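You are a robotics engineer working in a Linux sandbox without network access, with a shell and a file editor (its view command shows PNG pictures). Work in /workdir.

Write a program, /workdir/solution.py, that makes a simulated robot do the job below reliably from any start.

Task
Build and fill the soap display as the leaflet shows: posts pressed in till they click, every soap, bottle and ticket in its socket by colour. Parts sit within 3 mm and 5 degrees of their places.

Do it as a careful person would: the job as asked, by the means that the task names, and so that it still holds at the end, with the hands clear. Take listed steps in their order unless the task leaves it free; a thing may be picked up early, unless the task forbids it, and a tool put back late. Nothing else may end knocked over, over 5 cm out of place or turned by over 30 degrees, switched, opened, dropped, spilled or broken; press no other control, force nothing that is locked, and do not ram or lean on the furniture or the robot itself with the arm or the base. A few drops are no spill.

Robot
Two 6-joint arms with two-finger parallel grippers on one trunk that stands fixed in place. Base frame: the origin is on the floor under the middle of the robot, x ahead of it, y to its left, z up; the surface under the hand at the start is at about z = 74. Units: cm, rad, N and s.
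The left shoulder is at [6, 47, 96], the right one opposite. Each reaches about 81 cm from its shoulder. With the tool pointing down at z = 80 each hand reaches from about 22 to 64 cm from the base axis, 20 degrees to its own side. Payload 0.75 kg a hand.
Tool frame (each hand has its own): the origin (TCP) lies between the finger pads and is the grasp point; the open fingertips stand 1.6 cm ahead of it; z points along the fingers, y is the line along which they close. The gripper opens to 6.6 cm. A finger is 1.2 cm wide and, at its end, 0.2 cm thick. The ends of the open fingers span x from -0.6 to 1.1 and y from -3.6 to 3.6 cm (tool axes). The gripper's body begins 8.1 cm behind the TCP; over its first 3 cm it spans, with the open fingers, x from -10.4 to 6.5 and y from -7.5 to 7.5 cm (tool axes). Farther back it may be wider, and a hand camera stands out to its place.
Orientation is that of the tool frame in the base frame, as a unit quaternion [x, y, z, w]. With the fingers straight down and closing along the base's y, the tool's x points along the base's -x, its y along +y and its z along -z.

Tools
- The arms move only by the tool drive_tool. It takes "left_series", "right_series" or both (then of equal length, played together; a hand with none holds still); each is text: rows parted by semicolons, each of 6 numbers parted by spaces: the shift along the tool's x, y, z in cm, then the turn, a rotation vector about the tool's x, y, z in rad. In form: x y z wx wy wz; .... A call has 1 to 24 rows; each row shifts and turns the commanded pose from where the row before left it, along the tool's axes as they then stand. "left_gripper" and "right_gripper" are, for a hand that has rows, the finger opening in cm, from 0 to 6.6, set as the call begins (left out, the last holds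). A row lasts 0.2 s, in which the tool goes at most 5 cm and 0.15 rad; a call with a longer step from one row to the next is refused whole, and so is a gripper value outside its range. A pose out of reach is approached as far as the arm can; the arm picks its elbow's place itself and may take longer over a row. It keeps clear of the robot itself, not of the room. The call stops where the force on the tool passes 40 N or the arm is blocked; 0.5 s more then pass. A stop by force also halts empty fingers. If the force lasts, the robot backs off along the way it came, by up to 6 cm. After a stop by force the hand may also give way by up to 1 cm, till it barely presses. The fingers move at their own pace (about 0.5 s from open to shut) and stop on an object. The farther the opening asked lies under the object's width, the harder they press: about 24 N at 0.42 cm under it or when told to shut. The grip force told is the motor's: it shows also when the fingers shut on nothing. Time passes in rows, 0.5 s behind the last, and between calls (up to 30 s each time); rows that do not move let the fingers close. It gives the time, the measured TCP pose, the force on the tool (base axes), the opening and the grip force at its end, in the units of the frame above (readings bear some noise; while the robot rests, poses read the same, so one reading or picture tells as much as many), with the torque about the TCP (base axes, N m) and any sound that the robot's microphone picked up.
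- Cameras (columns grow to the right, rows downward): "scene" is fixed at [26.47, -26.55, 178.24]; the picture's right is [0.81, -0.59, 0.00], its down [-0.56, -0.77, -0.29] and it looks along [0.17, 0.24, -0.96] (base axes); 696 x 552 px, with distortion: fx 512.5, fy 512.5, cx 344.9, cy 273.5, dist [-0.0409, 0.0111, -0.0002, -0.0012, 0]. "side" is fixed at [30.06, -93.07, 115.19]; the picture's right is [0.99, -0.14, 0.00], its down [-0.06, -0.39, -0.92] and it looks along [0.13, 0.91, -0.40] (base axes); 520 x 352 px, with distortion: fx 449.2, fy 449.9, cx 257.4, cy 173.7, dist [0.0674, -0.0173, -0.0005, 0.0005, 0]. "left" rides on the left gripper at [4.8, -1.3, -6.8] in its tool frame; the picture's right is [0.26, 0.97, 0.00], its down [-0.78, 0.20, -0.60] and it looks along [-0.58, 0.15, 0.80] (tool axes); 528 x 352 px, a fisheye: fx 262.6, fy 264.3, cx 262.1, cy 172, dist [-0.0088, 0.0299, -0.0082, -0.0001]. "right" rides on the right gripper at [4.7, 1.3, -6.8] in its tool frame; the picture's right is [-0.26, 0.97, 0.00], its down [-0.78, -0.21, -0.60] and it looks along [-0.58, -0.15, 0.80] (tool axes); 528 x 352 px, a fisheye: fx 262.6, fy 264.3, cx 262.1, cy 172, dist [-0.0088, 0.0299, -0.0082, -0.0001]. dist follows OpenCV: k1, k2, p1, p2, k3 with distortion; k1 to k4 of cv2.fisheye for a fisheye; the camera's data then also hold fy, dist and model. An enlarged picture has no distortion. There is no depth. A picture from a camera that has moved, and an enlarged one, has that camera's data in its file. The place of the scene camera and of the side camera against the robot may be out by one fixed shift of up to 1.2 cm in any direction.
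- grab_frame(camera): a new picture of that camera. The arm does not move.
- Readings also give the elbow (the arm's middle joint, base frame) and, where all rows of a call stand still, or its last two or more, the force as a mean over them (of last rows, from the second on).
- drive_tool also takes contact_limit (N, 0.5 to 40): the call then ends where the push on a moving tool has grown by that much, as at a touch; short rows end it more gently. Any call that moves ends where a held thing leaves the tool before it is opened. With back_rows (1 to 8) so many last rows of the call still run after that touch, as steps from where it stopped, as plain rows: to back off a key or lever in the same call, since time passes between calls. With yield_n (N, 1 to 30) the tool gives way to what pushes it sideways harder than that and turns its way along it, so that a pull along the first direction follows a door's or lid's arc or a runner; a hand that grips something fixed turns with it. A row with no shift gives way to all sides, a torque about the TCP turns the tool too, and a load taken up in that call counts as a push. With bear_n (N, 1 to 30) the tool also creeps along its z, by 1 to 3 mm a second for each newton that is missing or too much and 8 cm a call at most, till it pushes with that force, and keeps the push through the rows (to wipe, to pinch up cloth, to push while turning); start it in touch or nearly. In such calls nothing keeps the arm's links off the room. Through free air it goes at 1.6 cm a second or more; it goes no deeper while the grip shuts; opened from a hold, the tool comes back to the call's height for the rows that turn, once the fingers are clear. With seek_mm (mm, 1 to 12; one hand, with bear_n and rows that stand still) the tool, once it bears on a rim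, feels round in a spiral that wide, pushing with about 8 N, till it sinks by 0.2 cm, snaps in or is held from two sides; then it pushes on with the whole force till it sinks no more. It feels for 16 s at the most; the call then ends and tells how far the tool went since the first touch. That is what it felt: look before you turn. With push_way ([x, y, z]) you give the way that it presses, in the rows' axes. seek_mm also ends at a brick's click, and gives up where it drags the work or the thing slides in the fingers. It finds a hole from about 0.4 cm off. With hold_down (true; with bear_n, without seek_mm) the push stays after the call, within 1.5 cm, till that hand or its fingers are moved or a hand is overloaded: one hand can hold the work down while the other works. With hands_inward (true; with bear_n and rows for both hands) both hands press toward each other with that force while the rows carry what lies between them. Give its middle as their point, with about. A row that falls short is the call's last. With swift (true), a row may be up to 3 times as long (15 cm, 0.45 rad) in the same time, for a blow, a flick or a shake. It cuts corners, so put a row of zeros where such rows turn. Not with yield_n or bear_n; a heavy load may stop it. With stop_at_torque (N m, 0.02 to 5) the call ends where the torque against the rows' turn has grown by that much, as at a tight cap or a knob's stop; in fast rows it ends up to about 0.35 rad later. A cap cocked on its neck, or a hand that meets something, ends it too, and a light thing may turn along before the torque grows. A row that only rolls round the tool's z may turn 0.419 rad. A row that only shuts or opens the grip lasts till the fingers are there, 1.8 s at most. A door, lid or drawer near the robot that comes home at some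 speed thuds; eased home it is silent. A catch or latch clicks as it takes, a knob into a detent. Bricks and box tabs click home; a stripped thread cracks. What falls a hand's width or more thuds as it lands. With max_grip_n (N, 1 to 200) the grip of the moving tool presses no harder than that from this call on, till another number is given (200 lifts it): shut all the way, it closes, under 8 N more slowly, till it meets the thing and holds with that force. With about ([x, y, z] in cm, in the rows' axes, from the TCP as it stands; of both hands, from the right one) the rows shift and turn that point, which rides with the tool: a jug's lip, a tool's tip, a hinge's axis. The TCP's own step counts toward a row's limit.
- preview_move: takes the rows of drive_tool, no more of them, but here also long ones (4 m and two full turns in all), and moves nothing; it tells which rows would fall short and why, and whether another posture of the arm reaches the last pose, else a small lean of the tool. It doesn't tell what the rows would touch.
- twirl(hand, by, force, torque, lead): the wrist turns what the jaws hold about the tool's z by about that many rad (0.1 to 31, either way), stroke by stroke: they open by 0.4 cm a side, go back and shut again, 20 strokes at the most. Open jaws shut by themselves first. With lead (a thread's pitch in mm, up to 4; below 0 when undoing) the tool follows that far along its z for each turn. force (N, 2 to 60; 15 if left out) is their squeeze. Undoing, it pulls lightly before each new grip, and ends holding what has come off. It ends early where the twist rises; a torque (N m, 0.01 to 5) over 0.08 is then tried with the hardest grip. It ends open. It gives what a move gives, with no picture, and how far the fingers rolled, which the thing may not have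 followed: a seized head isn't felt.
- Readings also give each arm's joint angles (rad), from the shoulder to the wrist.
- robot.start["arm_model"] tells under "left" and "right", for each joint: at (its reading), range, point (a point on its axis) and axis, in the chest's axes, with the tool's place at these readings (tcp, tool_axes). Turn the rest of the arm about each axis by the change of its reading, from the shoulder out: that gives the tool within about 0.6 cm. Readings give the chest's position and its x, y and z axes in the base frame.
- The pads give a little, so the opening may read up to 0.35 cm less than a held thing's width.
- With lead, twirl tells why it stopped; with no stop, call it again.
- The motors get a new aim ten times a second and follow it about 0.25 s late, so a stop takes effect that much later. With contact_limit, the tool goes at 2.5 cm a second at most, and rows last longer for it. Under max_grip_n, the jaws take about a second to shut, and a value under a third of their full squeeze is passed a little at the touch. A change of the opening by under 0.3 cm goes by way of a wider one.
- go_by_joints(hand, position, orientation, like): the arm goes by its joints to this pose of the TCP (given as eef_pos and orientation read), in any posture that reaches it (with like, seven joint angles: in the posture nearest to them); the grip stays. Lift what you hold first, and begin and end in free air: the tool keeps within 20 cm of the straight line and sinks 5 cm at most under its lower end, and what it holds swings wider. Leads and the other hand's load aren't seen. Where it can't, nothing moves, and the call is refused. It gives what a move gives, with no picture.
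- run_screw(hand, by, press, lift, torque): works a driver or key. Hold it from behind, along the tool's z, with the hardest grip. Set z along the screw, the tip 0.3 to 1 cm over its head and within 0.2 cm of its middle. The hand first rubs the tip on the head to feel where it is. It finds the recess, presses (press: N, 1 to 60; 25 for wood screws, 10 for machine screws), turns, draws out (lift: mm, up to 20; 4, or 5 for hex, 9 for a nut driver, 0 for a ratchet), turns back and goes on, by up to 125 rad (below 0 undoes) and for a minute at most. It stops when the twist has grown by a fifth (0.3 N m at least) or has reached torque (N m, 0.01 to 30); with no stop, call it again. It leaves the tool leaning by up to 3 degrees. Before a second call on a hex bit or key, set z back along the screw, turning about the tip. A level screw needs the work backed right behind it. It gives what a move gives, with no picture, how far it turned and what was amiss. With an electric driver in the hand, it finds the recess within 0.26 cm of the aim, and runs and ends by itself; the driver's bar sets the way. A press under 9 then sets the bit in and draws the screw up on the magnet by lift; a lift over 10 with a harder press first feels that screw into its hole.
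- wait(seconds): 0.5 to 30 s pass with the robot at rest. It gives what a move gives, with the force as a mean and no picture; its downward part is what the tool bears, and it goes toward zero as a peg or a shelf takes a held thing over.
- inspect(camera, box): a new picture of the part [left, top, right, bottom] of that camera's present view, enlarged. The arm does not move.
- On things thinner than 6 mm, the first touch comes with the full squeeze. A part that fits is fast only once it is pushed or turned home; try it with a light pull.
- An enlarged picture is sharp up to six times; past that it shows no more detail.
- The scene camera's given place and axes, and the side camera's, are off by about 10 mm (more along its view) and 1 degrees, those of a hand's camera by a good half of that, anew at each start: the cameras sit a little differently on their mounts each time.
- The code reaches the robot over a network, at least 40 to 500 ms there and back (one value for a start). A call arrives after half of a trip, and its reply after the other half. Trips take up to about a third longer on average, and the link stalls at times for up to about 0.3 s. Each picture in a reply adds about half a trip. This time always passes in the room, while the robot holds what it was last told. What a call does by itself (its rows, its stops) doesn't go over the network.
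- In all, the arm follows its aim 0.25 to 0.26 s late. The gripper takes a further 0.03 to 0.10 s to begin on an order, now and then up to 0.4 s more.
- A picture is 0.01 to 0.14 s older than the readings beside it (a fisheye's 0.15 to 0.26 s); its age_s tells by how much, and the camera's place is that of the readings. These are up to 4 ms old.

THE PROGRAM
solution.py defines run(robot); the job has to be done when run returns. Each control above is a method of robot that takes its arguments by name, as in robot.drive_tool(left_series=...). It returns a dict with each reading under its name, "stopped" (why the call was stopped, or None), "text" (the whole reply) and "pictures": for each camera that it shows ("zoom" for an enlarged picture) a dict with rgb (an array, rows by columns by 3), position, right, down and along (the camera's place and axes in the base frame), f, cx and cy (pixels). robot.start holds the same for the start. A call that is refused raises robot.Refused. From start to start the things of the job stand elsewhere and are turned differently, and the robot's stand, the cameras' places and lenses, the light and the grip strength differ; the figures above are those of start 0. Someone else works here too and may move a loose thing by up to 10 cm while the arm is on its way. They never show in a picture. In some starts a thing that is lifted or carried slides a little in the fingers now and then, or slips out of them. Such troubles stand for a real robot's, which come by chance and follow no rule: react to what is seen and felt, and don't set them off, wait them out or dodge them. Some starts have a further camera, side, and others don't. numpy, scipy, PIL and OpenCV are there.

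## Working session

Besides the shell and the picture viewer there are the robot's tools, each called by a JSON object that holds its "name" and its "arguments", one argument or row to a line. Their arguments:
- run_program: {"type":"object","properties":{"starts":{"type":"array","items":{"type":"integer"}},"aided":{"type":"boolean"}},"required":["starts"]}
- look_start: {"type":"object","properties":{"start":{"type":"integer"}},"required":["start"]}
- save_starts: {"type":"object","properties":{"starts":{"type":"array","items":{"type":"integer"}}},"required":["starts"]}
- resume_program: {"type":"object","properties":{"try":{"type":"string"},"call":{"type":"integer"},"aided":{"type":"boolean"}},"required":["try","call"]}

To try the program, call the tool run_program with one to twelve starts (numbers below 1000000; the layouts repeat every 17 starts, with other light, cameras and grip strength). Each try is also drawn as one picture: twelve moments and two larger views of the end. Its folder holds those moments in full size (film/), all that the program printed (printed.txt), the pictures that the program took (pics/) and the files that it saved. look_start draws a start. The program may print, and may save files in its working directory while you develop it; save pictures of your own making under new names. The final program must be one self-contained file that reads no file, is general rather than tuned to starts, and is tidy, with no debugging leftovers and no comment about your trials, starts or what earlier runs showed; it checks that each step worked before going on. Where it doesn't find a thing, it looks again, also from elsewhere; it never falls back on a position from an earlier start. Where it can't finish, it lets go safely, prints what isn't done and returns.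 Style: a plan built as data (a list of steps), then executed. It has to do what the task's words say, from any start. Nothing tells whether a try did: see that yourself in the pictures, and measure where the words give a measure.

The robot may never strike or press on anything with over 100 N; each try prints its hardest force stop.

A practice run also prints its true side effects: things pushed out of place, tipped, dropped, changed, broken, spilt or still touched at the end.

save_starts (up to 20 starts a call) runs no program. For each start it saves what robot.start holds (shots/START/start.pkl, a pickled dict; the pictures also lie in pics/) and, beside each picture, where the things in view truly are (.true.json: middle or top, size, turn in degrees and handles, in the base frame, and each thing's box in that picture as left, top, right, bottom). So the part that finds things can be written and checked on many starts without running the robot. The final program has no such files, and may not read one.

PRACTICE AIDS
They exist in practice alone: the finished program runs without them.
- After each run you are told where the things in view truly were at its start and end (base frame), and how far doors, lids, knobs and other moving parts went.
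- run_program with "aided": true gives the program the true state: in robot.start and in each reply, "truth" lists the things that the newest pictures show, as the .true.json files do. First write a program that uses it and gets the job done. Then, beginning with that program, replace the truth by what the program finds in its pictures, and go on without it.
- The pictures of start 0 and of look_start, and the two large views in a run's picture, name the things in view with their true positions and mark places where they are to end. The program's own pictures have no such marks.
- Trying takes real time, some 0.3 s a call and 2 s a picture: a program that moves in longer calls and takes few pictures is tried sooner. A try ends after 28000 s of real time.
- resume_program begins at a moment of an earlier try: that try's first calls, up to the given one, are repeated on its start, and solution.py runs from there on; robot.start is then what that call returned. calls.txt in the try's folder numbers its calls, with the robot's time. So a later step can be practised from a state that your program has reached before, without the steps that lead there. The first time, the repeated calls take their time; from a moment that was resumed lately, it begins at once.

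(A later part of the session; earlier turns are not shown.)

```bash
cd /workdir && cat src/a_geom.py src/b_kin.py src/c_parts.py
```

```text
import copy
import itertools
import math
from collections import namedtuple

import cv2
import numpy as np
from scipy.optimize import least_squares
from scipy.sparse.csgraph import dijkstra
from scipy.spatial.transform import Rotation

cv2.setNumThreads(1)

# ---------------------------------------------------------------- geometry (cm, rad)

EX, EY, EZ = np.eye(3)
CORNERS = np.array(list(itertools.product((-1, 1), repeat=3)), float)


def unit(v):
    v = np.asarray(v, float)
    return v / np.maximum(np.linalg.norm(v, axis=-1, keepdims=True), 1e-12)


def norm(v):
    return float(np.linalg.norm(v))


def rot(vector):
    return cv2.Rodrigues(np.asarray(vector, float))[0]


def rotvec(R):
    return Rotation.from_matrix(R).as_rotvec()


def about(axis, angles):
    """Rotations about the axis number 0, 1 or 2."""
    i, j = (axis + 1) % 3, (axis + 2) % 3
    R = np.zeros((*np.shape(angles), 3, 3))
    R[..., axis, axis] = 1
    R[..., i, i] = R[..., j, j] = np.cos(angles)
    R[..., j, i] = np.sin(angles)
    R[..., i, j] = -R[..., j, i]
    return R


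def about_y(angles):
    return about(1, angles)


def about_z(angles):
    return about(2, angles)


def pose(p=(0, 0, 0), R=np.eye(3)):
    T = np.zeros((*np.broadcast_shapes(np.shape(p)[:-1], np.shape(R)[:-2]), 4, 4))
    T[..., :3, :3], T[..., :3, 3], T[..., 3, 3] = R, p, 1
    return T


def inv(T):
    return np.linalg.inv(T)


def apply(T, points):
    return np.asarray(points, float) @ T[:3, :3].T + T[:3, 3]


def shifted(T, by):
    return pose(T[..., :3, 3] + by, T[..., :3, :3])


def turned(T, vector, centre):
    """T turned by a rotation vector about a point, both in the outer frame."""
    R = rot(vector)
    return pose(centre + R @ (T[:3, 3] - centre), R @ T[:3, :3])


def nudged(T, step):
    """T shifted by step[:3] and turned about its own origin by step[3:], in outer axes."""
    return pose(T[:3, 3] + step[:3], rot(step[3:]) @ T[:3, :3])


def gap(A, B):
    """The step that nudges A to B."""
    turn = rotvec(B[..., :3, :3] @ np.swapaxes(A[..., :3, :3], -1, -2))
    return np.concatenate([B[..., :3, 3] - A[..., :3, 3], turn], -1)


def wrap(angle, period=2 * math.pi):
    return (angle + period / 2) % period - period / 2


def heading(v):
    return math.atan2(v[1], v[0])


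def excess(value, free, unit_cost):
    """A cost that is nothing up to `free` and grows squarely from there, through 1 at `unit_cost`."""
    return np.maximum((value - free) / (unit_cost - free), 0) ** 2


def box(x, y, z):
    """The pose and half sizes of the box that spans three ranges."""
    low, high = np.array([x, y, z], float).T
    return pose((low + high) / 2), np.abs(high - low) / 2


def stacked(boxes):
    return np.array([T for T, _ in boxes]), np.array([half for _, half in boxes])


def clearance(poses, halves, obstacles, cap=3.0):
    """For each row of box poses, a lower bound of the distance to the nearest of the stacked obstacles."""
    A, a = poses.reshape(-1, 4, 4), np.broadcast_to(halves, (*poses.shape[:-2], 3)).reshape(-1, 3)
    B, b = obstacles
    span_a, span_b = (np.einsum("nij,nj->ni", np.abs(T[:, :3, :3]), half) for T, half in ((A, a), (B, b)))
    near = np.ones((len(A), len(B)), bool)
    for k in range(3):
        near &= np.abs(A[:, k, 3, None] - B[:, k, 3]) < span_a[:, k, None] + span_b[:, k] + cap
    least = np.full(len(A), float(cap))
    pairs = np.argwhere(near)
    for start in range(0, len(pairs), 20000):
        i, j = pairs[start:start + 20000].T
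        for crossed in (False, True):
            P, Q = A[i, :3, :3], B[j, :3, :3]
            axes = np.concatenate([P, Q], 2).transpose(0, 2, 1)
            if crossed:
                across = np.cross(axes[:, :3, None], axes[:, None, 3:]).reshape(-1, 9, 3)
                axes = np.concatenate([axes, unit(across + 1e-7 * EZ)], 1)
            apart = (np.abs(axes @ (B[j, :3, 3:] - A[i, :3, 3:])) - np.abs(axes @ P) @ a[i, :, None]
                     - np.abs(axes @ Q) @ b[j, :, None]).max((1, 2))
            i, j, apart = i[apart < cap], j[apart < cap], apart[apart < cap]
        np.minimum.at(least, i, apart)
    return least.reshape(poses.shape[:-2]).min(-1)


# ---------------------------------------------------------------- arm kinematics

JOINTS = [0, 1, 3, 4, 5, 6]  # the third of the seven readings is a locked joint


class Chain:
    """Waist, shoulder, elbow and a roll-pitch-roll wrist, sized from the robot's own arm model."""

    def __init__(self, model, chest):
        points = np.array(model["point"], float)[JOINTS]
        at = np.array(model["at"], float)[JOINTS]
        self.limits = np.array(model["range"], float)[JOINTS]
        mirror = float(np.sign(model["axis"][0][2]))
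        self.signs = np.array([mirror, 1, 1, mirror, 1, mirror])
        self.zero = np.zeros(6)
        self.root = chest @ pose(points[1])
        upper = about_z(-mirror * at[0]) @ (points[2] - points[1])
        self.upper = norm(upper)
        self.crook = math.atan2(upper[0], upper[2]) - at[1]
        self.fore = norm(points[4] - points[2])
        self.hand = norm(np.array(model["tcp"]) - points[4])

    def with_errors(self, errors):
        """The same chain with six offsets to its joint readings and six to its mounting."""
        chain = copy.copy(self)
        chain.zero, chain.root = errors[:6], nudged(self.root, errors[6:12])
        return chain

    def frames(self, q):
        """The poses of the upper arm at the shoulder, the forearm at the elbow, and the tool."""
        q = np.moveaxis((q + self.zero) * self.signs, -1, 0)
        waist, shoulder = self.root[:3, :3] @ about_z(q[0]), self.root[:3, 3]
        upper = waist @ about_y(q[1] + self.crook)
        fore = waist @ about_y(q[1] + q[2]) @ about_z(q[3])
        tool = fore @ about_y(q[4]) @ about_z(q[5])
        elbow = shoulder + self.upper * upper[..., 2]
        tcp = elbow + self.fore * fore[..., 2] + self.hand * tool[..., 2]
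        return pose(shoulder, upper), pose(elbow, fore), pose(tcp, tool)

    def forward(self, q):
        return self.frames(q)[2]

    def axes(self, q):
        """The tool pose, a point on each joint's axis, and the axes."""
        upper, fore, tool = self.frames(q)
        points = np.array([upper[:3, 3]] * 2 + [fore[:3, 3]] + [apply(tool, -self.hand * EZ)] * 3)
        axes = np.array([self.root[:3, 2], upper[:3, 1], upper[:3, 1], fore[:3, 2], fore[:3, 1], tool[:3, 2]])
        return tool, points, axes * self.signs[:, None]

    def jacobian(self, q):
        tool, points, axes = self.axes(q)
        return np.vstack([np.cross(axes, tool[:3, 3] - points).T, axes.T])

    def weight(self, q):
        """The torque (N m) that the arm's own weight puts on each joint."""
        tool, points, axes = self.axes(q)
        masses = ((0.9, points[2], 2), (0.5, points[3], 3), (0.8, apply(tool, (-1, 0, -10)), 6))
        return sum(0.0981 * mass * np.sum(np.cross(EZ, centre - points) * axes, 1) * (np.arange(6) < joints)
                   for mass, centre, joints in masses)

    def postures(self, T):
        """Both joint sets, wrist flipped and not, for each tool pose; the arm is straight where it falls short."""
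        T = inv(self.root) @ T
        x, y, z = np.moveaxis(T[..., :3, 3] - self.hand * T[..., :3, 2], -1, 0)
        cosine = (x * x + y * y + z * z - self.upper ** 2 - self.fore ** 2) / (2 * self.upper * self.fore)
        waist, bend = np.arctan2(y, x), np.arccos(np.clip(cosine, -1, 1))
        lean = np.arctan2(np.hypot(x, y), z) - np.arctan2(self.fore * np.sin(bend), self.upper + self.fore * np.cos(bend))
        W = about_y(-lean - bend) @ about_z(-waist) @ T[..., :3, :3]
        pitch = np.arccos(np.clip(W[..., 2, 2], -1, 1))
        first, last = np.arctan2(W[..., 1, 2], W[..., 0, 2]), np.arctan2(W[..., 2, 1], -W[..., 2, 0])
        both = [np.stack([waist, lean - self.crook, bend + self.crook, wrap(first + flip), sign * pitch, wrap(last + flip)], -1)
                for flip, sign in ((0, 1), (math.pi, -1))]
        return np.stack(both, -2) * self.signs - self.zero

    def nearest(self, T, q):
        return min(self.postures(T), key=lambda other: norm(other - q))

    def room(self, q):
        """How far the joints are from their limits and the elbow from straight."""
        room = np.minimum(q - self.limits[:, 0], self.limits[:, 1] - q).min(-1)
        return np.minimum(room, q[..., 2] - self.crook - 0.25)

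    def strain(self, q):
        """The cost of working in a posture: stretched out, near a limit, or with a straight wrist."""
        room, pitch = self.room(q), np.minimum(np.abs(q[..., 4]), np.abs(q[..., 4] + self.zero[4]))
        cost = excess(q[..., 2] - self.crook, 1.3, 0.6) + excess(room, 0.4, 0.18) + excess(pitch, 0.7, 0.35)
        return np.where((room > 0.1) & (pitch > 0.2), cost, np.inf)


def finger_boxes(opening):
    steps = (((-0.7, 0.7), 0.0, 0.5, (0.8, 1.6)), ((-1.1, 1.0), 0.0, 0.9, (-0.2, 0.8)), ((-1.7, 1.3), 0.1, 1.6, (-1.5, -0.2)),
             ((-2.5, 1.8), 0.2, 2.5, (-3.2, -1.5)), ((-3.3, 2.3), 0.3, 2.8, (-8.1, -3.2)))
    return [box(x, (side * (opening / 2 + inner), side * (opening / 2 + outer)), z)
            for x, inner, outer, z in steps for side in (-1, 1)]


PALM_BOXES = [box((-4.4, 2.8), (-7.7, 7.7), (-11.6, -7.9)), box((-3.6, 3.3), (-3.1, 3.1), (-23.0, -11.6)),
              box((-12.2, -3.6), (-2.7, 2.7), (-15.0, -9.2))]
CAMERA_BOX = box((2.8, 6.8), (-2.9, 2.9), (-11.0, -6.3))
FOREARM_BOX, UPPER_ARM_BOX = box((-3.5, 3.5), (-4.2, 4.2), (-3, 30)), box((-4, 6), (-5, 5), (0, 33))


def hand_boxes(opening):
    return finger_boxes(opening) + PALM_BOXES + [CAMERA_BOX]


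# ---------------------------------------------------------------- the kit

TABLE = 74.0


class Shape:
    """A rigid part: solid blocks, and points along its edges with the two faces that meet there."""

    def __init__(self, spacing):
        self.spacing = spacing
        self.blocks = []
        self.drums = []
        self.hulls = []
        self.edges = np.zeros((0, 10))

    def edge(self, a, b, face, other, rim=False):
        count = max(3, int(norm(b - a) / self.spacing))
        points = a + np.outer((np.arange(count) + 0.8) / (count + 0.6), b - a)
        self.edges = np.vstack([self.edges, np.c_[points, np.tile([*face, *other, rim], (count, 1))]])

    def block(self, middle, size, joined=()):
        """A box; `joined` lists its faces (axis, sign) that lie against another block."""
        middle, half = np.array(middle, float), np.array(size) / 2
        self.blocks.append((middle, half))
        self.hulls.append((middle + CORNERS * half, None))
        E = np.eye(3)
        for k, s, t in itertools.product(range(3), (-1, 1), (-1, 1)):
            i, j = (k + 1) % 3, (k + 2) % 3
            if (i, s) not in joined and (j, t) not in joined:
                centre = middle + (s * E[i] + t * E[j]) * half
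                self.edge(centre - E[k] * half, centre + E[k] * half, s * E[i], t * E[j])
        return self

    def erase(self, middle, size):
        """Drop the edge points where two blocks meet flush."""
        self.edges = self.edges[np.any(np.abs(self.edges[:, :3] - middle) > np.array(size) / 2, axis=1)]

    def pocket(self, middle, size):
        half = np.array([*size, 0]) / 2
        for out, along in ((EX, EY), (-EX, EY), (EY, EX), (-EY, EX)):
            self.edge(middle + (out - along) * half, middle + (out + along) * half, EZ, -out, rim=True)

    def ring(self, middle, radius, face, rim):
        for a in np.linspace(0, 2 * math.pi, 18, endpoint=False):
            out = about_z(a)[:, 0]
            self.edges = np.vstack([self.edges, [*(middle + radius * out), *face, *(-out if rim else out), rim]])

    def drum(self, low, high, radius, paint=None):
        self.drums.append((low, high, radius, paint))
        self.blocks.append((EZ * (low + high) / 2, np.array([0.9 * radius, 0.9 * radius, (high - low) / 2])))
        circle = radius * np.array([about_z(a)[:, 0] for a in np.arange(12) * math.pi / 6])
        self.hulls.append((np.vstack([circle + low * EZ, circle + high * EZ]), paint))
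        return self


# The base's frame lies in its top face, x to the right and y to the back; parts have theirs in their foot.
SUPPORT_SLOTS = [(-12.3, 2.6), (12.3, 2.6)]
POST_HOLES = [(-8.0, 6.6), (8.0, 6.6)]
COLUMNS = [-11.2, -5.6, 0.0, 5.6, 11.2]
SOAP_ROW, TICKET_ROW = -2.9, -6.7
BOTTLE_WELLS = [-8.1, -2.7, 2.7, 8.1]


def kit():
    base = Shape(0.8).block((0, 0, -1.1), (29.0, 16.4, 2.2))
    for (sx, sy), (px, py) in zip(SUPPORT_SLOTS, POST_HOLES):
        base.pocket((sx, sy, 0), (1.28, 3.28))
        base.pocket((px, py, 0), (1.28, 1.06))
    for x in COLUMNS:
        base.pocket((x, SOAP_ROW, 0), (4.16, 2.76))
        base.pocket((x, TICKET_ROW, 0), (3.4, 0.6))
    shelf = Shape(0.7).block((0, 0, 0.9), (28.4, 5.2, 1.8))
    for x, _ in SUPPORT_SLOTS:
        shelf.pocket((x, 0, 1.8), (1.32, 3.32))
    for x in BOTTLE_WELLS:
        shelf.ring((x, 0, 1.8), 1.68, EZ, rim=True)
    support = Shape(0.3).block((0, 0, 2.75), (1.2, 5.2, 5.5))
    support.block((0, 0, -0.55), (1.2, 3.2, 1.1), joined=[(2, 1)]).block((0, 0, 6.05), (1.2, 3.2, 1.1), joined=[(2, -1)])
    support.erase((0, 0, 2.75), (2.0, 3.2, 5.6))
    post = Shape(0.4).block((0, 0, 9.65), (1.6, 1.4, 19.3)).block((0, 0, -0.6), (1.2, 1.0, 1.2), joined=[(2, 1)])
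    post.erase((0, 0, 19.3), (2.0, 2.0, 0.1))
    for y in (-0.525, 0.525):
        post.block((0, y, 20.4), (1.6, 0.35, 2.2), joined=[(2, -1)])
    bottle = Shape(0.3).drum(0, 6.6, 1.6).drum(7.3, 9.2, 1.05, "teal")
    bottle.ring((0, 0, 9.2), 1.05, EZ, rim=False)
    leaflet = Shape(1.5).block((0, 0.1, 14.85), (42.0, 0.2, 29.7))
    return {"base": base, "shelf": shelf, "support": support, "post": post, "bottle": bottle, "leaflet": leaflet,
            "header": Shape(0.6).block((0, 0, 3.5), (22.0, 0.6, 7.0)),
            "soap": Shape(0.35).block((0, 0, 3.3), (4.0, 2.6, 6.6)),
            "ticket": Shape(0.2).block((0, 0, 1.7), (3.3, 0.5, 3.4)),
            "rack": Shape(0.8).block((0, 0, 0.7), (18.4, 5.2, 1.4)),
            "stand": Shape(0.8).block((0, 0, 1.0), (12.0, 3.2, 2.0))}


SHAPES = kit()


class Thing:
    def __init__(self, kind, paint, T=None):
        self.kind, self.paint, self.T = kind, paint, T
        self.shape = SHAPES[kind]
        self.paints = [own or paint for _, own in self.shape.hulls]

    def __repr__(self):
        return f"{self.paint} {self.kind}"

    def boxes(self, T=None):
        T = self.T if T is None else T
        return [(T @ pose(middle), half) for middle, half in self.shape.blocks]

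    def corners(self, T=None):
        return np.vstack([apply(frame, CORNERS * half) for frame, half in self.boxes(T)])

    def middle(self):
        return apply(self.T, self.shape.blocks[0][0])

    def resting(self, R, xy, level=TABLE):
        """The pose in which it lies, turned by R, with its middle over xy."""
        lowest = min((points @ R[2]).min() for points, _ in self.shape.hulls)
        return pose([*(xy[:2] - R[:2] @ self.shape.blocks[0][0]), level - lowest], R)
```

```bash
cd /workdir && cat src/d_vision.py src/e_survey.py src/f_arm.py
```

```text
# ---------------------------------------------------------------- pictures

# hue and its tolerance (degrees), least and most saturation, all measured against the grey table
PAINTS = {"wood": (33, 16, 0.22, 0.92), "orange": (38, 8, 0.78, 3.0), "yellow": (54, 9, 0.62, 3.0),
          "green": (115, 28, 0.2, 1.0), "teal": (181, 14, 0.3, 3.0), "blue": (209, 14, 0.33, 3.0),
          "purple": (274, 25, 0.22, 1.2), "pink": (-12, 22, 0.2, 0.9)}
OPPONENT = np.array([[2, -1, -1] / np.sqrt(6), [0, 1, -1] / np.sqrt(2), [1 / 3] * 3], np.float32)


def ramp(x, middle, width):
    return np.clip((x - middle) / width + 0.5, 0, 1)


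def likeness(colours, paint):
    """How much colours (relative to the table's) look like a paint, from 0 to 1."""
    a, b, light = np.moveaxis(np.log(colours) @ OPPONENT.T, -1, 0)
    saturation = np.hypot(a, b)
    if paint == "white":
        return ramp(saturation, 0.24, -0.1) * ramp(light, -0.75, 0.3)
    if paint == "dark":
        return ramp(saturation, 0.26, -0.1) * ramp(light, -0.45, -0.2)
    if paint == "black":
        return ramp(saturation, 0.26, -0.1) * ramp(light, -1.15, -0.3)
    hue, tolerance, least, most = PAINTS[paint]
    off = np.abs(wrap(np.degrees(np.arctan2(b, a)) - hue, 360))
    return ramp(off, tolerance, -7) * ramp(saturation, least, 0.12) * ramp(saturation, most, -0.15)


def commonest_grey(pixels):
    pixels = pixels.reshape(-1, 3) + 4.0
    saturation = np.linalg.norm(np.log(pixels) @ OPPONENT[:2].T, axis=1)
    pixels = pixels[saturation <= max(0.3, np.percentile(saturation, 10))]
    return np.median(pixels[pixels.sum(1) >= np.median(pixels.sum(1))], axis=0)


class View:
    """A picture with its camera, whose pose T is refined as things are recognised in it."""

    def __init__(self, picture, grey=None):
        self.rgb = np.asarray(picture["rgb"])
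        axes = np.c_[picture["right"], picture["down"], picture["along"]]
        self.T = pose(picture["position"], Rotation.from_matrix(axes).as_matrix())
        self.f = np.array([picture["f"], picture.get("fy", picture["f"])], float)
        self.centre = np.array([picture["cx"], picture["cy"]], float)
        self.k = np.array(picture.get("dist", np.zeros(5)), float)
        self.fisheye = picture.get("model") == "fisheye"
        self.size = np.array(self.rgb.shape[1::-1])
        self.grey = commonest_grey(cv2.blur(self.rgb, (5, 5))[::4, ::4]) if grey is None else grey
        self.colours = (cv2.GaussianBlur(self.rgb.astype(np.float32), (0, 0), 0.7) + 4) / np.float32(self.grey)
        self.hidden_by = []

    def distort(self, xy):
        k, r2 = self.k, np.sum(xy * xy, -1, keepdims=True)
        if self.fisheye:
            r = np.sqrt(r2) + 1e-9
            t = np.arctan(r)
            return xy / r * t * np.polyval([*k[3::-1], 1], t * t)
        r2 = np.minimum(r2, 2.0)
        return xy * np.polyval([k[4], k[1], k[0], 1], r2) + 2 * xy * (xy @ k[[3, 2]])[..., None] + r2 * k[[3, 2]]

    def project(self, points):
        local = (np.asarray(points, float) - self.T[:3, 3]) @ self.T[:3, :3]
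        return self.distort(local[..., :2] / np.maximum(local[..., 2:], 1e-3)) * self.f + self.centre

    def rays(self, pixels):
        wanted = (np.asarray(pixels, float) - self.centre) / self.f
        xy = wanted.copy()
        for _ in range(20):
            xy += wanted - self.distort(xy)
        return unit(np.concatenate([xy, np.ones_like(xy[..., :1])], -1)) @ self.T[:3, :3].T

    def on_level(self, pixels, z):
        rays = self.rays(pixels)
        return self.T[:3, 3] + rays * (z - self.T[2, 3]) / rays[..., 2:]

    def shows(self, pixels, margin=3):
        return np.all((pixels > margin) & (pixels < self.size - 1 - margin), axis=-1)

    def sample(self, pixels, image=None):
        image = self.colours if image is None else image
        return cv2.remap(image, pixels.astype(np.float32), None, cv2.INTER_LINEAR, borderMode=cv2.BORDER_REPLICATE)


def blocked(eye, points, boxes):
    """Which points are hidden from the eye by any of the boxes."""
    hit = np.zeros(len(points), bool)
    for T, half in boxes:
        start = (eye - T[:3, 3]) @ T[:3, :3]
        way = (points - eye) @ T[:3, :3] + 1e-9
        a, b = (-half - start) / way, (half - start) / way
        enter, leave = np.minimum(a, b).max(1), np.maximum(a, b).min(1)
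        hit |= (enter < leave) & (enter < 1) & (enter > 0)
    return hit


OUTLINE, CREASE, RIM = 0, 1, 2


class Contour:
    """The points of a thing's edges that a view should show, and the picture's evidence across them."""

    def __init__(self, view, thing, boxes):
        self.view, self.thing = view, thing
        eye = apply(inv(thing.T), view.T[:3, 3])
        E = thing.shape.edges
        points, one, two = E[:, :3], E[:, 3:6], E[:, 6:9]
        sight = unit(eye - points)
        first, second = np.sum(sight * one, 1), np.sum(sight * two, 1)
        rim = E[:, 9] > 0
        keep = np.where(rim, first > 0.15, np.maximum(first, second) > 0.08)
        inward = np.where((rim | (first > second))[:, None], -two, -one)
        sort = np.where(rim, RIM, np.where(np.minimum(first, second) > 0.02, CREASE, OUTLINE))
        rows = [np.c_[points, np.cross(one, two), inward, sort][keep]]
        paints = [thing.shape.drums[-1][3] if thing.shape.drums else thing.paint] * int(keep.sum())
        for (low, high, radius, paint), side in itertools.product(thing.shape.drums, (-1, 1)):
            out = about_z(heading(eye) + side * math.acos(min(1, radius / norm(eye[:2]))))[:, 0]
            for z in np.arange(low + 0.3, high - 0.2, thing.shape.spacing):
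                rows.append([[*(radius * out + z * EZ), *EZ, *-out, OUTLINE]])
                paints.append(paint or thing.paint)
        rows = np.vstack(rows)
        world = apply(thing.T, rows[:, :3])
        pixels = view.project(world)
        along = view.project(apply(thing.T, rows[:, :3] + 0.01 * rows[:, 3:6])) - pixels
        inside = view.project(apply(thing.T, rows[:, :3] + 0.01 * rows[:, 6:9])) - pixels
        normals = unit(along[:, ::-1] * [1, -1])
        normals *= -np.sign(np.sum(normals * inside, 1, keepdims=True) + 1e-12)
        keep = view.shows(pixels) & ((world - view.T[:3, 3]) @ view.T[:3, 2] > 1)
        keep[keep] = ~blocked(view.T[:3, 3], world[keep], boxes)
        self.points, self.pixels, self.normals = rows[keep, :3], pixels[keep], normals[keep]
        self.sort, self.paints = rows[keep, 9], np.array(paints)[keep]

    def scan(self, reach):
        """Score each offset along each normal as the place of the edge."""
        self.reach = reach = int(reach)
        offsets = np.arange(-reach - 3, reach + 4)
        line = self.pixels[:, None] + offsets[:, None] * self.normals[:, None]
        side = 1.5 * (self.normals[:, ::-1] * [1, -1])[:, None]
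        colours = sum(self.view.sample(line + k * side) for k in (-1, 0, 1)) / 3
        step = colours[:, 4:-2] - colours[:, 2:-4]
        self.slope = np.linalg.norm(step, axis=2)
        contrast = self.slope / (np.linalg.norm(colours[:, 3:-3], axis=2) + 0.25)
        own = np.zeros(colours.shape[:2], np.float32)
        for paint in set(self.paints):
            own[self.paints == paint] = likeness(colours[self.paints == paint], paint)
        inner, outer = np.maximum(own[:, :-6], own[:, 1:-5]), np.minimum(own[:, 6:], own[:, 5:-1])
        sort = self.sort[:, None]
        distinct = np.where(np.isin(self.paints, ("white", "wood")), 0.4, 0.9)[:, None]
        weight = np.where(sort == OUTLINE, 1 - distinct * outer, np.where(sort == CREASE, 0.6 * outer, step.sum(2) < 0))
        finger = np.where(sort == RIM, 0, 0.7 * likeness(colours[:, 6:], "black"))
        strength = np.clip(contrast - 0.012, 0, None)
        self.score = strength / (strength + 0.06) * inner * weight * (1 - finger)
        return self

    def pick(self, count=3):
        """Keep the best few edge candidates of each point, to a fraction of a pixel."""
        before, at, after = self.slope[:, :-2], self.slope[:, 1:-1], self.slope[:, 2:]
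        score = np.where((at > before) & (at >= after), self.score[:, 1:-1], 0)
        place = np.arange(1 - self.reach, self.reach) + np.clip(
            0.5 * (after - before) / np.maximum(2 * at - before - after, 1e-6), -0.5, 0.5)
        best = np.argsort(-score, axis=1)[:, :count]
        self.offsets, self.weights = np.take_along_axis(place, best, 1), np.take_along_axis(score, best, 1)
        return self

    def moved(self):
        """The points' present places, their offsets from where they were scanned, and its gradient."""
        world = apply(self.thing.T, self.points)
        nearby = world + np.vstack([np.zeros(3), 0.01 * np.eye(3)])[:, None]
        offsets = np.sum((self.view.project(nearby) - self.pixels) * self.normals, -1)
        return world, offsets[0], (offsets[1:] - offsets[0]).T / 0.01

    def match(self, offset, blur):
        """Each point's miss to its likeliest candidate, and the belief in that match."""
        miss = self.offsets - offset[:, None]
        belief = self.weights ** 2 * np.exp(-0.5 * (miss / blur) ** 2)
        total = belief.sum(1)
        return (belief * miss).sum(1) / (total + 1e-9), total / (total + 0.04)


def contours(views, things, around):
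    boxes = [(T, half - 0.03) for thing in around for T, half in thing.boxes()]
    found = [Contour(view, thing, boxes + view.hidden_by) for view in views for thing in things]
    return [c for c in found if len(c.points) > 2]


def spread(shift, turn, frame=np.eye(4), origin=None):
    """The covariance of a pose at `origin` that may shift and turn by so much along and about a frame's axes."""
    R, lever = frame[:3, :3], np.zeros(3) if origin is None else origin - frame[:3, 3]
    M = np.block([[R, np.cross(R.T, lever).T], [np.zeros((3, 3)), R]])
    return M * np.r_[np.broadcast_to(shift, 3), np.broadcast_to(turn, 3)] ** 2 @ M.T


def twist_rows(world, gradient, origin):
    return np.c_[gradient, np.cross(world - origin, gradient)]


def search(body, covariance, found):
    """Move a view or thing to the pose within its uncertainty that lays most contour on edges."""
    if not found:
        return
    sign = -1 if isinstance(body, View) else 1
    root = np.linalg.cholesky(covariance)
    J = np.vstack([sign * twist_rows(*c.moved()[::2], body.T[:3, 3]) for c in found]) @ root
    reach = int(np.clip(3 * np.percentile(np.linalg.norm(J, axis=1), 80), 6, 90))
    every = 1 + len(J) // 350
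    score = np.vstack([c.scan(reach).score for c in found]).astype(np.float32)[::every]
    J = J[::every]
    random, rows = np.random.default_rng(0), np.arange(len(J))
    tries, width = np.zeros((1, 6)), 1.2
    for count in (2500, 1000, 800, 600):
        blur = max(1, int(reach * width / 14))
        soft = cv2.blur(cv2.dilate(score, np.ones((1, 2 * blur - 1))), (2 * blur + 1, 1))
        soft[:, [0, -1]] = 0
        tries = np.vstack([tries, tries[random.integers(len(tries), size=count)] + width * random.normal(size=(count, 6))])
        columns = np.clip(tries @ J.T + reach + 0.5, 0, 2 * reach).astype(int)
        merit = soft[rows, columns].mean(1) - 0.002 * np.sum(tries ** 2, 1)
        tries, width = tries[np.argsort(-merit)[:12]], width * 0.4
    body.T = nudged(body.T, root @ tries[0])


class Fit:
    """Adjusts views and things, each within its covariance, till the things' edges lie on the pictures'."""

    def __init__(self, views, things, free, around, priors=None, reaches=(8, 4)):
        self.slots = {body: slice(6 * i, 6 * i + 6) for i, body in enumerate(free)}
        priors = {body: (priors or {}).get(body, body.T) for body in free}
        stiffness = {body: np.linalg.inv(covariance) for body, covariance in free.items()}
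        for reach in reaches:
            self.contours = [c.scan(reach).pick() for c in contours(views, things, around)]
            for blur in np.geomspace(reach / 2.5, max(0.7, reach / 7), 4):
                H, pull = np.zeros((6 * len(free),) * 2), np.zeros(6 * len(free))
                for body, slot in self.slots.items():
                    H[slot, slot], pull[slot] = stiffness[body], stiffness[body] @ gap(body.T, priors[body])
                for c in self.contours:
                    world, offset, gradient = c.moved()
                    c.miss, c.belief = c.match(offset, blur)
                    J = np.zeros((len(world), len(pull)))
                    for body, sign in ((c.view, -1), (c.thing, 1)):
                        if body in free:
                            J[:, self.slots[body]] = sign * twist_rows(world, gradient, body.T[:3, 3])
                    weighted = J.T * c.belief / (blur ** 2 + 0.02 ** 2 * np.sum(gradient ** 2, 1))
                    H += weighted @ J
                    pull += weighted @ c.miss
                self.covariance = np.linalg.inv(H)
                step = self.covariance @ pull
                for body, slot in self.slots.items():
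                    body.T = nudged(body.T, step[slot])

    def support(self, *bodies):
        """The share and the number of the contour points of these things or views that found an edge."""
        beliefs = [c.belief for c in self.contours if all(b is c.thing or b is c.view for b in bodies)]
        found = np.concatenate(beliefs + [np.zeros(1)]) > 0.4
        return found.mean(), int(found.sum())

    def doubt(self, body):
        return self.covariance[self.slots[body], self.slots[body]]


# ---------------------------------------------------------------- finding things from above

UPRIGHT, ON_FACE, ON_SIDE, UPTURNED = np.eye(3), rot(EX * math.pi / 2), rot(EY * math.pi / 2), rot(EX * math.pi)


def paint_on(image, view, thing, T, value=None, offset=0, shrink=1):
    """Draw a thing's silhouette; without a value, each of its hulls gets its own number."""
    hulls = [apply(T, points) for points, _ in thing.shape.hulls]
    for i in np.argsort([-norm(hull.mean(0) - view.T[:3, 3]) for hull in hulls]):
        pixels = (view.project(hulls[i]) + 0.5) / shrink - 0.5 - offset
        cv2.fillConvexPoly(image, cv2.convexHull(np.int32(8 * pixels)), int(i + 1) if value is None else value, shift=3)


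def disc(radius):
    return cv2.getStructuringElement(cv2.MORPH_ELLIPSE, (2 * int(radius) + 1,) * 2)


class Overview(View):
    """The fixed camera's pictures joined into one that looks straight down from the same place."""

    SCALE = 9  # pixels to a cm of table
    FAR_LEFT, EXTENT = np.array([115.0, 80.0]), (150, 104)

    def __init__(self, views):
        eye = views[0].T[:3, 3]
        f, centre = self.SCALE * (eye[2] - TABLE), self.SCALE * (self.FAR_LEFT - eye[:2])
        columns, rows = np.meshgrid(*(np.arange(self.SCALE * n) / self.SCALE for n in self.EXTENT))
        self.x, self.y = np.float32(self.FAR_LEFT[0] - rows), np.float32(self.FAR_LEFT[1] - columns)
        points = np.dstack([self.x, self.y, np.full(rows.shape, TABLE)])[1::3, 1::3]
        rgb = np.zeros((*rows.shape, 3), np.uint8)
        for view in views:
            pixels = cv2.resize(view.project(points), None, fx=3, fy=3)
            seen = view.shows(pixels, 1)
            rgb[seen] = view.sample(pixels, view.rgb)[seen]
        self.seen = rgb.any(2)
        middle = (np.abs(self.x - 50) < 20) & (np.abs(self.y) < 35) & self.seen
        super().__init__({"rgb": rgb, "position": eye, "right": -EY, "down": -EX, "along": -EZ,
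                          "f": f, "cx": centre[1], "cy": centre[0]}, commonest_grey(rgb[middle][::7]))
        self.maps = {}

    def evidence(self, paint):
        if paint not in self.maps:
            self.maps[paint] = np.float32(likeness(self.colours, paint))
            if paint == "white":
                self.maps[paint] *= ramp(np.log(self.colours[..., 0]), 0.17, 0.3)
        return self.maps[paint]

    def covered(self, things, by=0.2):
        mask = np.zeros(self.seen.shape, np.uint8)
        for thing in things:
            paint_on(mask, self, thing, thing.T, 1)
        return cv2.dilate(mask, disc(by * self.SCALE)) > 0

    def clutter(self, where):
        """Boxes round whatever else stands in a part of the picture."""
        a, b, light = np.moveaxis(np.log(self.colours) @ OPPONENT.T, -1, 0)
        odd = np.uint8(where & ((np.hypot(a, b) > 0.25) | (light < -0.55) | (light > 0.25)))
        odd = cv2.morphologyEx(cv2.morphologyEx(odd, cv2.MORPH_CLOSE, disc(4)), cv2.MORPH_OPEN, disc(9))
        boxes = []
        for outline in cv2.findContours(odd, cv2.RETR_EXTERNAL, cv2.CHAIN_APPROX_SIMPLE)[0]:
            middle, size, turn = cv2.minAreaRect(np.float32(self.on_level(outline[:, 0], TABLE + 1)[:, :2]))
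            boxes.append((pose([*middle, TABLE + 2.5], about_z(math.radians(turn))), np.array([*size, 5]) / 2))
        return boxes

    def match(self, thing, rests, where, count=3):
        """The best poses (score, T) of a thing's silhouette on its paint, given its ways (R, level) to rest."""
        paints = thing.paints
        size = np.sort(2 * thing.shape.blocks[0][1])
        shrink = 6 if size[1] > 20 else 3 if size[2] > 10 and size[1] > 3 else 2 if size[2] > 4 else 1
        maps = {paint: cv2.resize(self.evidence(paint) * where, None, fx=1 / shrink, fy=1 / shrink,
                                  interpolation=cv2.INTER_AREA) for paint in set(paints)}
        blobs = cv2.morphologyEx(np.uint8(self.evidence(paints[-1]) * where > 0.5), cv2.MORPH_CLOSE, disc(3))
        stats = cv2.connectedComponentsWithStats(blobs)[2][1:]
        area = stats[:, 4] / self.SCALE ** 2
        stats = stats[(area > min(0.3 * size[0], 0.06 * size[1]) * size[2]) & (area < 7 * size[1] * size[2])]
        found = []
        for left, top, width, height, _ in stats[np.argsort(-stats[:, 4])[:10]]:
            centre = np.array([left + width / 2, top + height / 2])
            for R, level in rests:
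                xy = self.on_level(centre, level + np.abs(R[2]) @ thing.shape.blocks[0][1])
                round_one = thing.shape.drums and R[2, 2] > 0.9
                poses = [thing.resting(about_z(yaw) @ R, xy, level)
                         for yaw in np.arange(0, 0.01 if round_one else 2 * math.pi, 1.1 / min(size[2], 25))]
                found.append(max((self.slide(thing, T, paints, maps, shrink, np.array([width, height]) / 2 + 40)
                                  for T in poses), key=lambda f: f[0]))
        return sorted(found, key=lambda f: -f[0])[:count]

    def slide(self, thing, T, paints, maps, shrink, reach):
        pixels = self.project(apply(T, np.vstack([points for points, _ in thing.shape.hulls]))) / shrink
        corner = np.floor(pixels.min(0)) - 5
        labels = np.zeros(np.int32(pixels.max(0) + 7 - corner)[::-1], np.uint8)
        paint_on(labels, self, thing, T, None, corner, shrink)
        reach = np.int32(reach / shrink)
        score = 0
        for paint, image in maps.items():
            inside = np.float32(np.isin(labels, [i + 1 for i, p in enumerate(paints) if p == paint]))
            around = cv2.dilate(inside, disc(4)) - inside
            window = cv2.warpAffine(image, np.c_[np.eye(2), reach - corner], tuple(labels.shape[::-1] + 2 * reach),
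                                    flags=cv2.INTER_NEAREST)
            share = 1 if len(maps) == 1 else 0.3 if paint == thing.paint else 0.7
            score += share * cv2.matchTemplate(window, inside / (inside.sum() + 1) - around / (around.sum() + 1), cv2.TM_CCORR)
        _, best, _, place = cv2.minMaxLoc(score)
        middle = apply(T, thing.shape.blocks[0][0])
        return best, shifted(T, self.on_level(self.project(middle) + shrink * (place - reach), middle[2]) - middle)


# ---------------------------------------------------------------- one arm

class Trouble(Exception):
    """A step did not go as it should."""


def line(A, B, pace):
    """Poses from A (left out) to B, `pace` cm apart at most."""
    step = gap(A, B)
    count = max(1, math.ceil(max(norm(step[:3]) / pace, norm(step[3:]) / min(0.1, 0.06 * pace))))
    return [nudged(A, step * (i + 1) / count) for i in range(count)]


class Arm:
    """Moves one arm by true tool poses, allowing for its calibration, its sag and its joints' friction."""

    SAG = np.array([0, 2.4, 1.9, 16, 8, 35]) / 1000  # rad for each N m of weight
    STICK = np.array([3.5, 0, 4.5, 2.5, 2.5, 3.5]) / 1000  # rad by which a moving joint trails
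    STICK_BY_LOAD = np.array([0, 1.4, 0, 0, 0, 0]) / 1000
    PARKED = np.array([-0.9, 0, 1.5, 0, 1.5, 0])

    def __init__(self, robot, side):
        self.robot, self.side = robot, side
        start = robot.start
        chest = pose(start["chest position"], np.transpose(start["chest axes"]))
        self.chain = self.nominal = Chain(start["arm_model"][side], chest)
        self.read(start)
        self.aim = self.nominal.forward(self.q)
        self.mount = self.nominal_mount = inv(self.aim) @ View(start["pictures"][side]).T
        self.held = self.in_hand = None

    def __repr__(self):
        return f"{self.side} arm"

    def read(self, reply):
        """Take in a reply; the joint angles are sharpened by the finer reading of the tool's pose."""
        values = {key[len(self.side) + 1:]: value for key, value in reply.items() if key.startswith(self.side)}
        T = pose(values["eef_pos"], Rotation.from_quat(values["orientation"]).as_matrix())
        q = np.array(values["joint angles"], float)[JOINTS]
        weights = np.repeat([0.07, 0.7], 3)
        J = self.nominal.jacobian(q) * weights[:, None]
        self.q = q + np.linalg.solve(J.T @ J + np.eye(6), J.T @ (weights * gap(self.nominal.forward(q), T)))
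        self.opening, self.force = values["gripper_width"], np.array(values["ft_force"], float)
        self.stopped, self.said = reply.get("stopped"), reply.get("text", "")

    def heard(self, reply):
        self.read(reply)
        if self.held:
            self.held.T = self.tool() @ self.in_hand

    def tool(self):
        return self.chain.forward(self.q)

    def boxes(self):
        upper, fore, tool = self.chain.frames(self.q)
        parts = [(upper, UPPER_ARM_BOX), (fore, FOREARM_BOX)] + [(tool, b) for b in hand_boxes(self.opening)]
        return [(frame @ T, half) for frame, (T, half) in parts]

    def camera(self, q, errors):
        return self.nominal.with_errors(errors).forward(q) @ self.nominal_mount @ nudged(np.eye(4), errors[12:])

    def calibrate(self, postures, cameras):
        """Find the errors of joints, mounting and camera from the camera poses seen in some postures."""
        def misfit(errors):
            return np.r_[(gap(self.camera(postures, errors), cameras) / SIGHTING).ravel(), errors / ARM_ERRORS]
        errors = least_squares(misfit, np.zeros(18), x_scale=ARM_ERRORS, loss="soft_l1").x
        errors = least_squares(misfit, errors, x_scale=ARM_ERRORS, loss="cauchy", f_scale=4).x
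        self.chain, self.mount = self.nominal.with_errors(errors), self.nominal_mount @ nudged(np.eye(4), errors[12:])

    def view(self):
        view = View(self.robot.grab_frame(camera=self.side)["pictures"][self.side])
        self.q = self.q + np.linalg.lstsq(self.nominal.jacobian(self.q), gap(
            self.nominal.forward(self.q), view.T @ inv(self.nominal_mount)), rcond=1e-3)[0]
        view.T = self.tool() @ self.mount
        view.hidden_by = [(self.tool() @ T, half) for T, half in finger_boxes(self.opening)]
        return view

    def lead(self, q, way):
        """The command under which the joints, moving along `way`, come to rest at q."""
        weight = self.nominal.weight(q)
        return q - self.SAG * weight + (self.STICK + self.STICK_BY_LOAD * np.abs(weight)) * np.tanh(way / 0.002)

    def swing(self, q):
        """Go straight through joint space."""
        command = self.lead(q, q - self.q)
        aim = self.nominal.forward(command)
        try:
            self.heard(self.robot.go_by_joints(
                hand=self.side, position=aim[:3, 3].tolist(), like=np.insert(command, 2, 0).tolist(),
                orientation=Rotation.from_matrix(aim[:3, :3]).as_quat().tolist()))
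            self.aim = aim
        except self.robot.Refused:
            log("refused swing", self.q, q)
            steps = np.linspace(self.lead(self.q, q - self.q), command, 2 + int(np.abs(q - self.q).max() / 0.07))
            self.drive(self.nominal.forward(steps[1:]))

    def drive(self, aims, opening=None, **options):
        """Send commanded poses as rows."""
        if opening is not None:
            options[f"{self.side}_gripper"] = float(np.clip(opening, 0, 6.6))
        rows = []
        for aim in aims:
            for part in line(self.aim, aim, 4.8):
                rows.append(" ".join(f"{v:.6f}" for v in gap(np.eye(4), inv(self.aim) @ part)))
                self.aim = part
        for first in range(0, len(rows), 24):
            self.heard(self.robot.drive_tool(**{f"{self.side}_series": ";".join(rows[first:first + 24])}, **options))
            if self.stopped:
                return

    def glide(self, poses, rest=True, **options):
        """Pass through tool poses, one each row; at rest the command eases off, so that friction holds the joints."""
        q, commands = self.q, []
        for T in poses:
            q, before = self.chain.nearest(T, q), q
            commands.append(self.lead(q, q - before))
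        if rest:
            commands += [commands[-1], self.lead(q, 0)]
        self.drive(self.nominal.forward(np.array(commands)), **options)

    def move(self, T, pace=2.0, **options):
        self.glide(line(self.tool(), T, pace), **options)

    def settle(self, T, within, tries=3):
        for _ in range(tries):
            if norm(gap(self.tool(), T)[:3]) < within:
                return
            self.move(T)

    def grip(self, opening, **options):
        self.drive([self.aim] * 2, opening, **options)


ARM_ERRORS = np.array([0.02] * 3 + [0.07] * 3 + [1.8] * 3 + [0.02] * 3 + [0.8] * 3 + [0.012] * 3)
SIGHTING = np.repeat([0.06, 0.002], 3)
```

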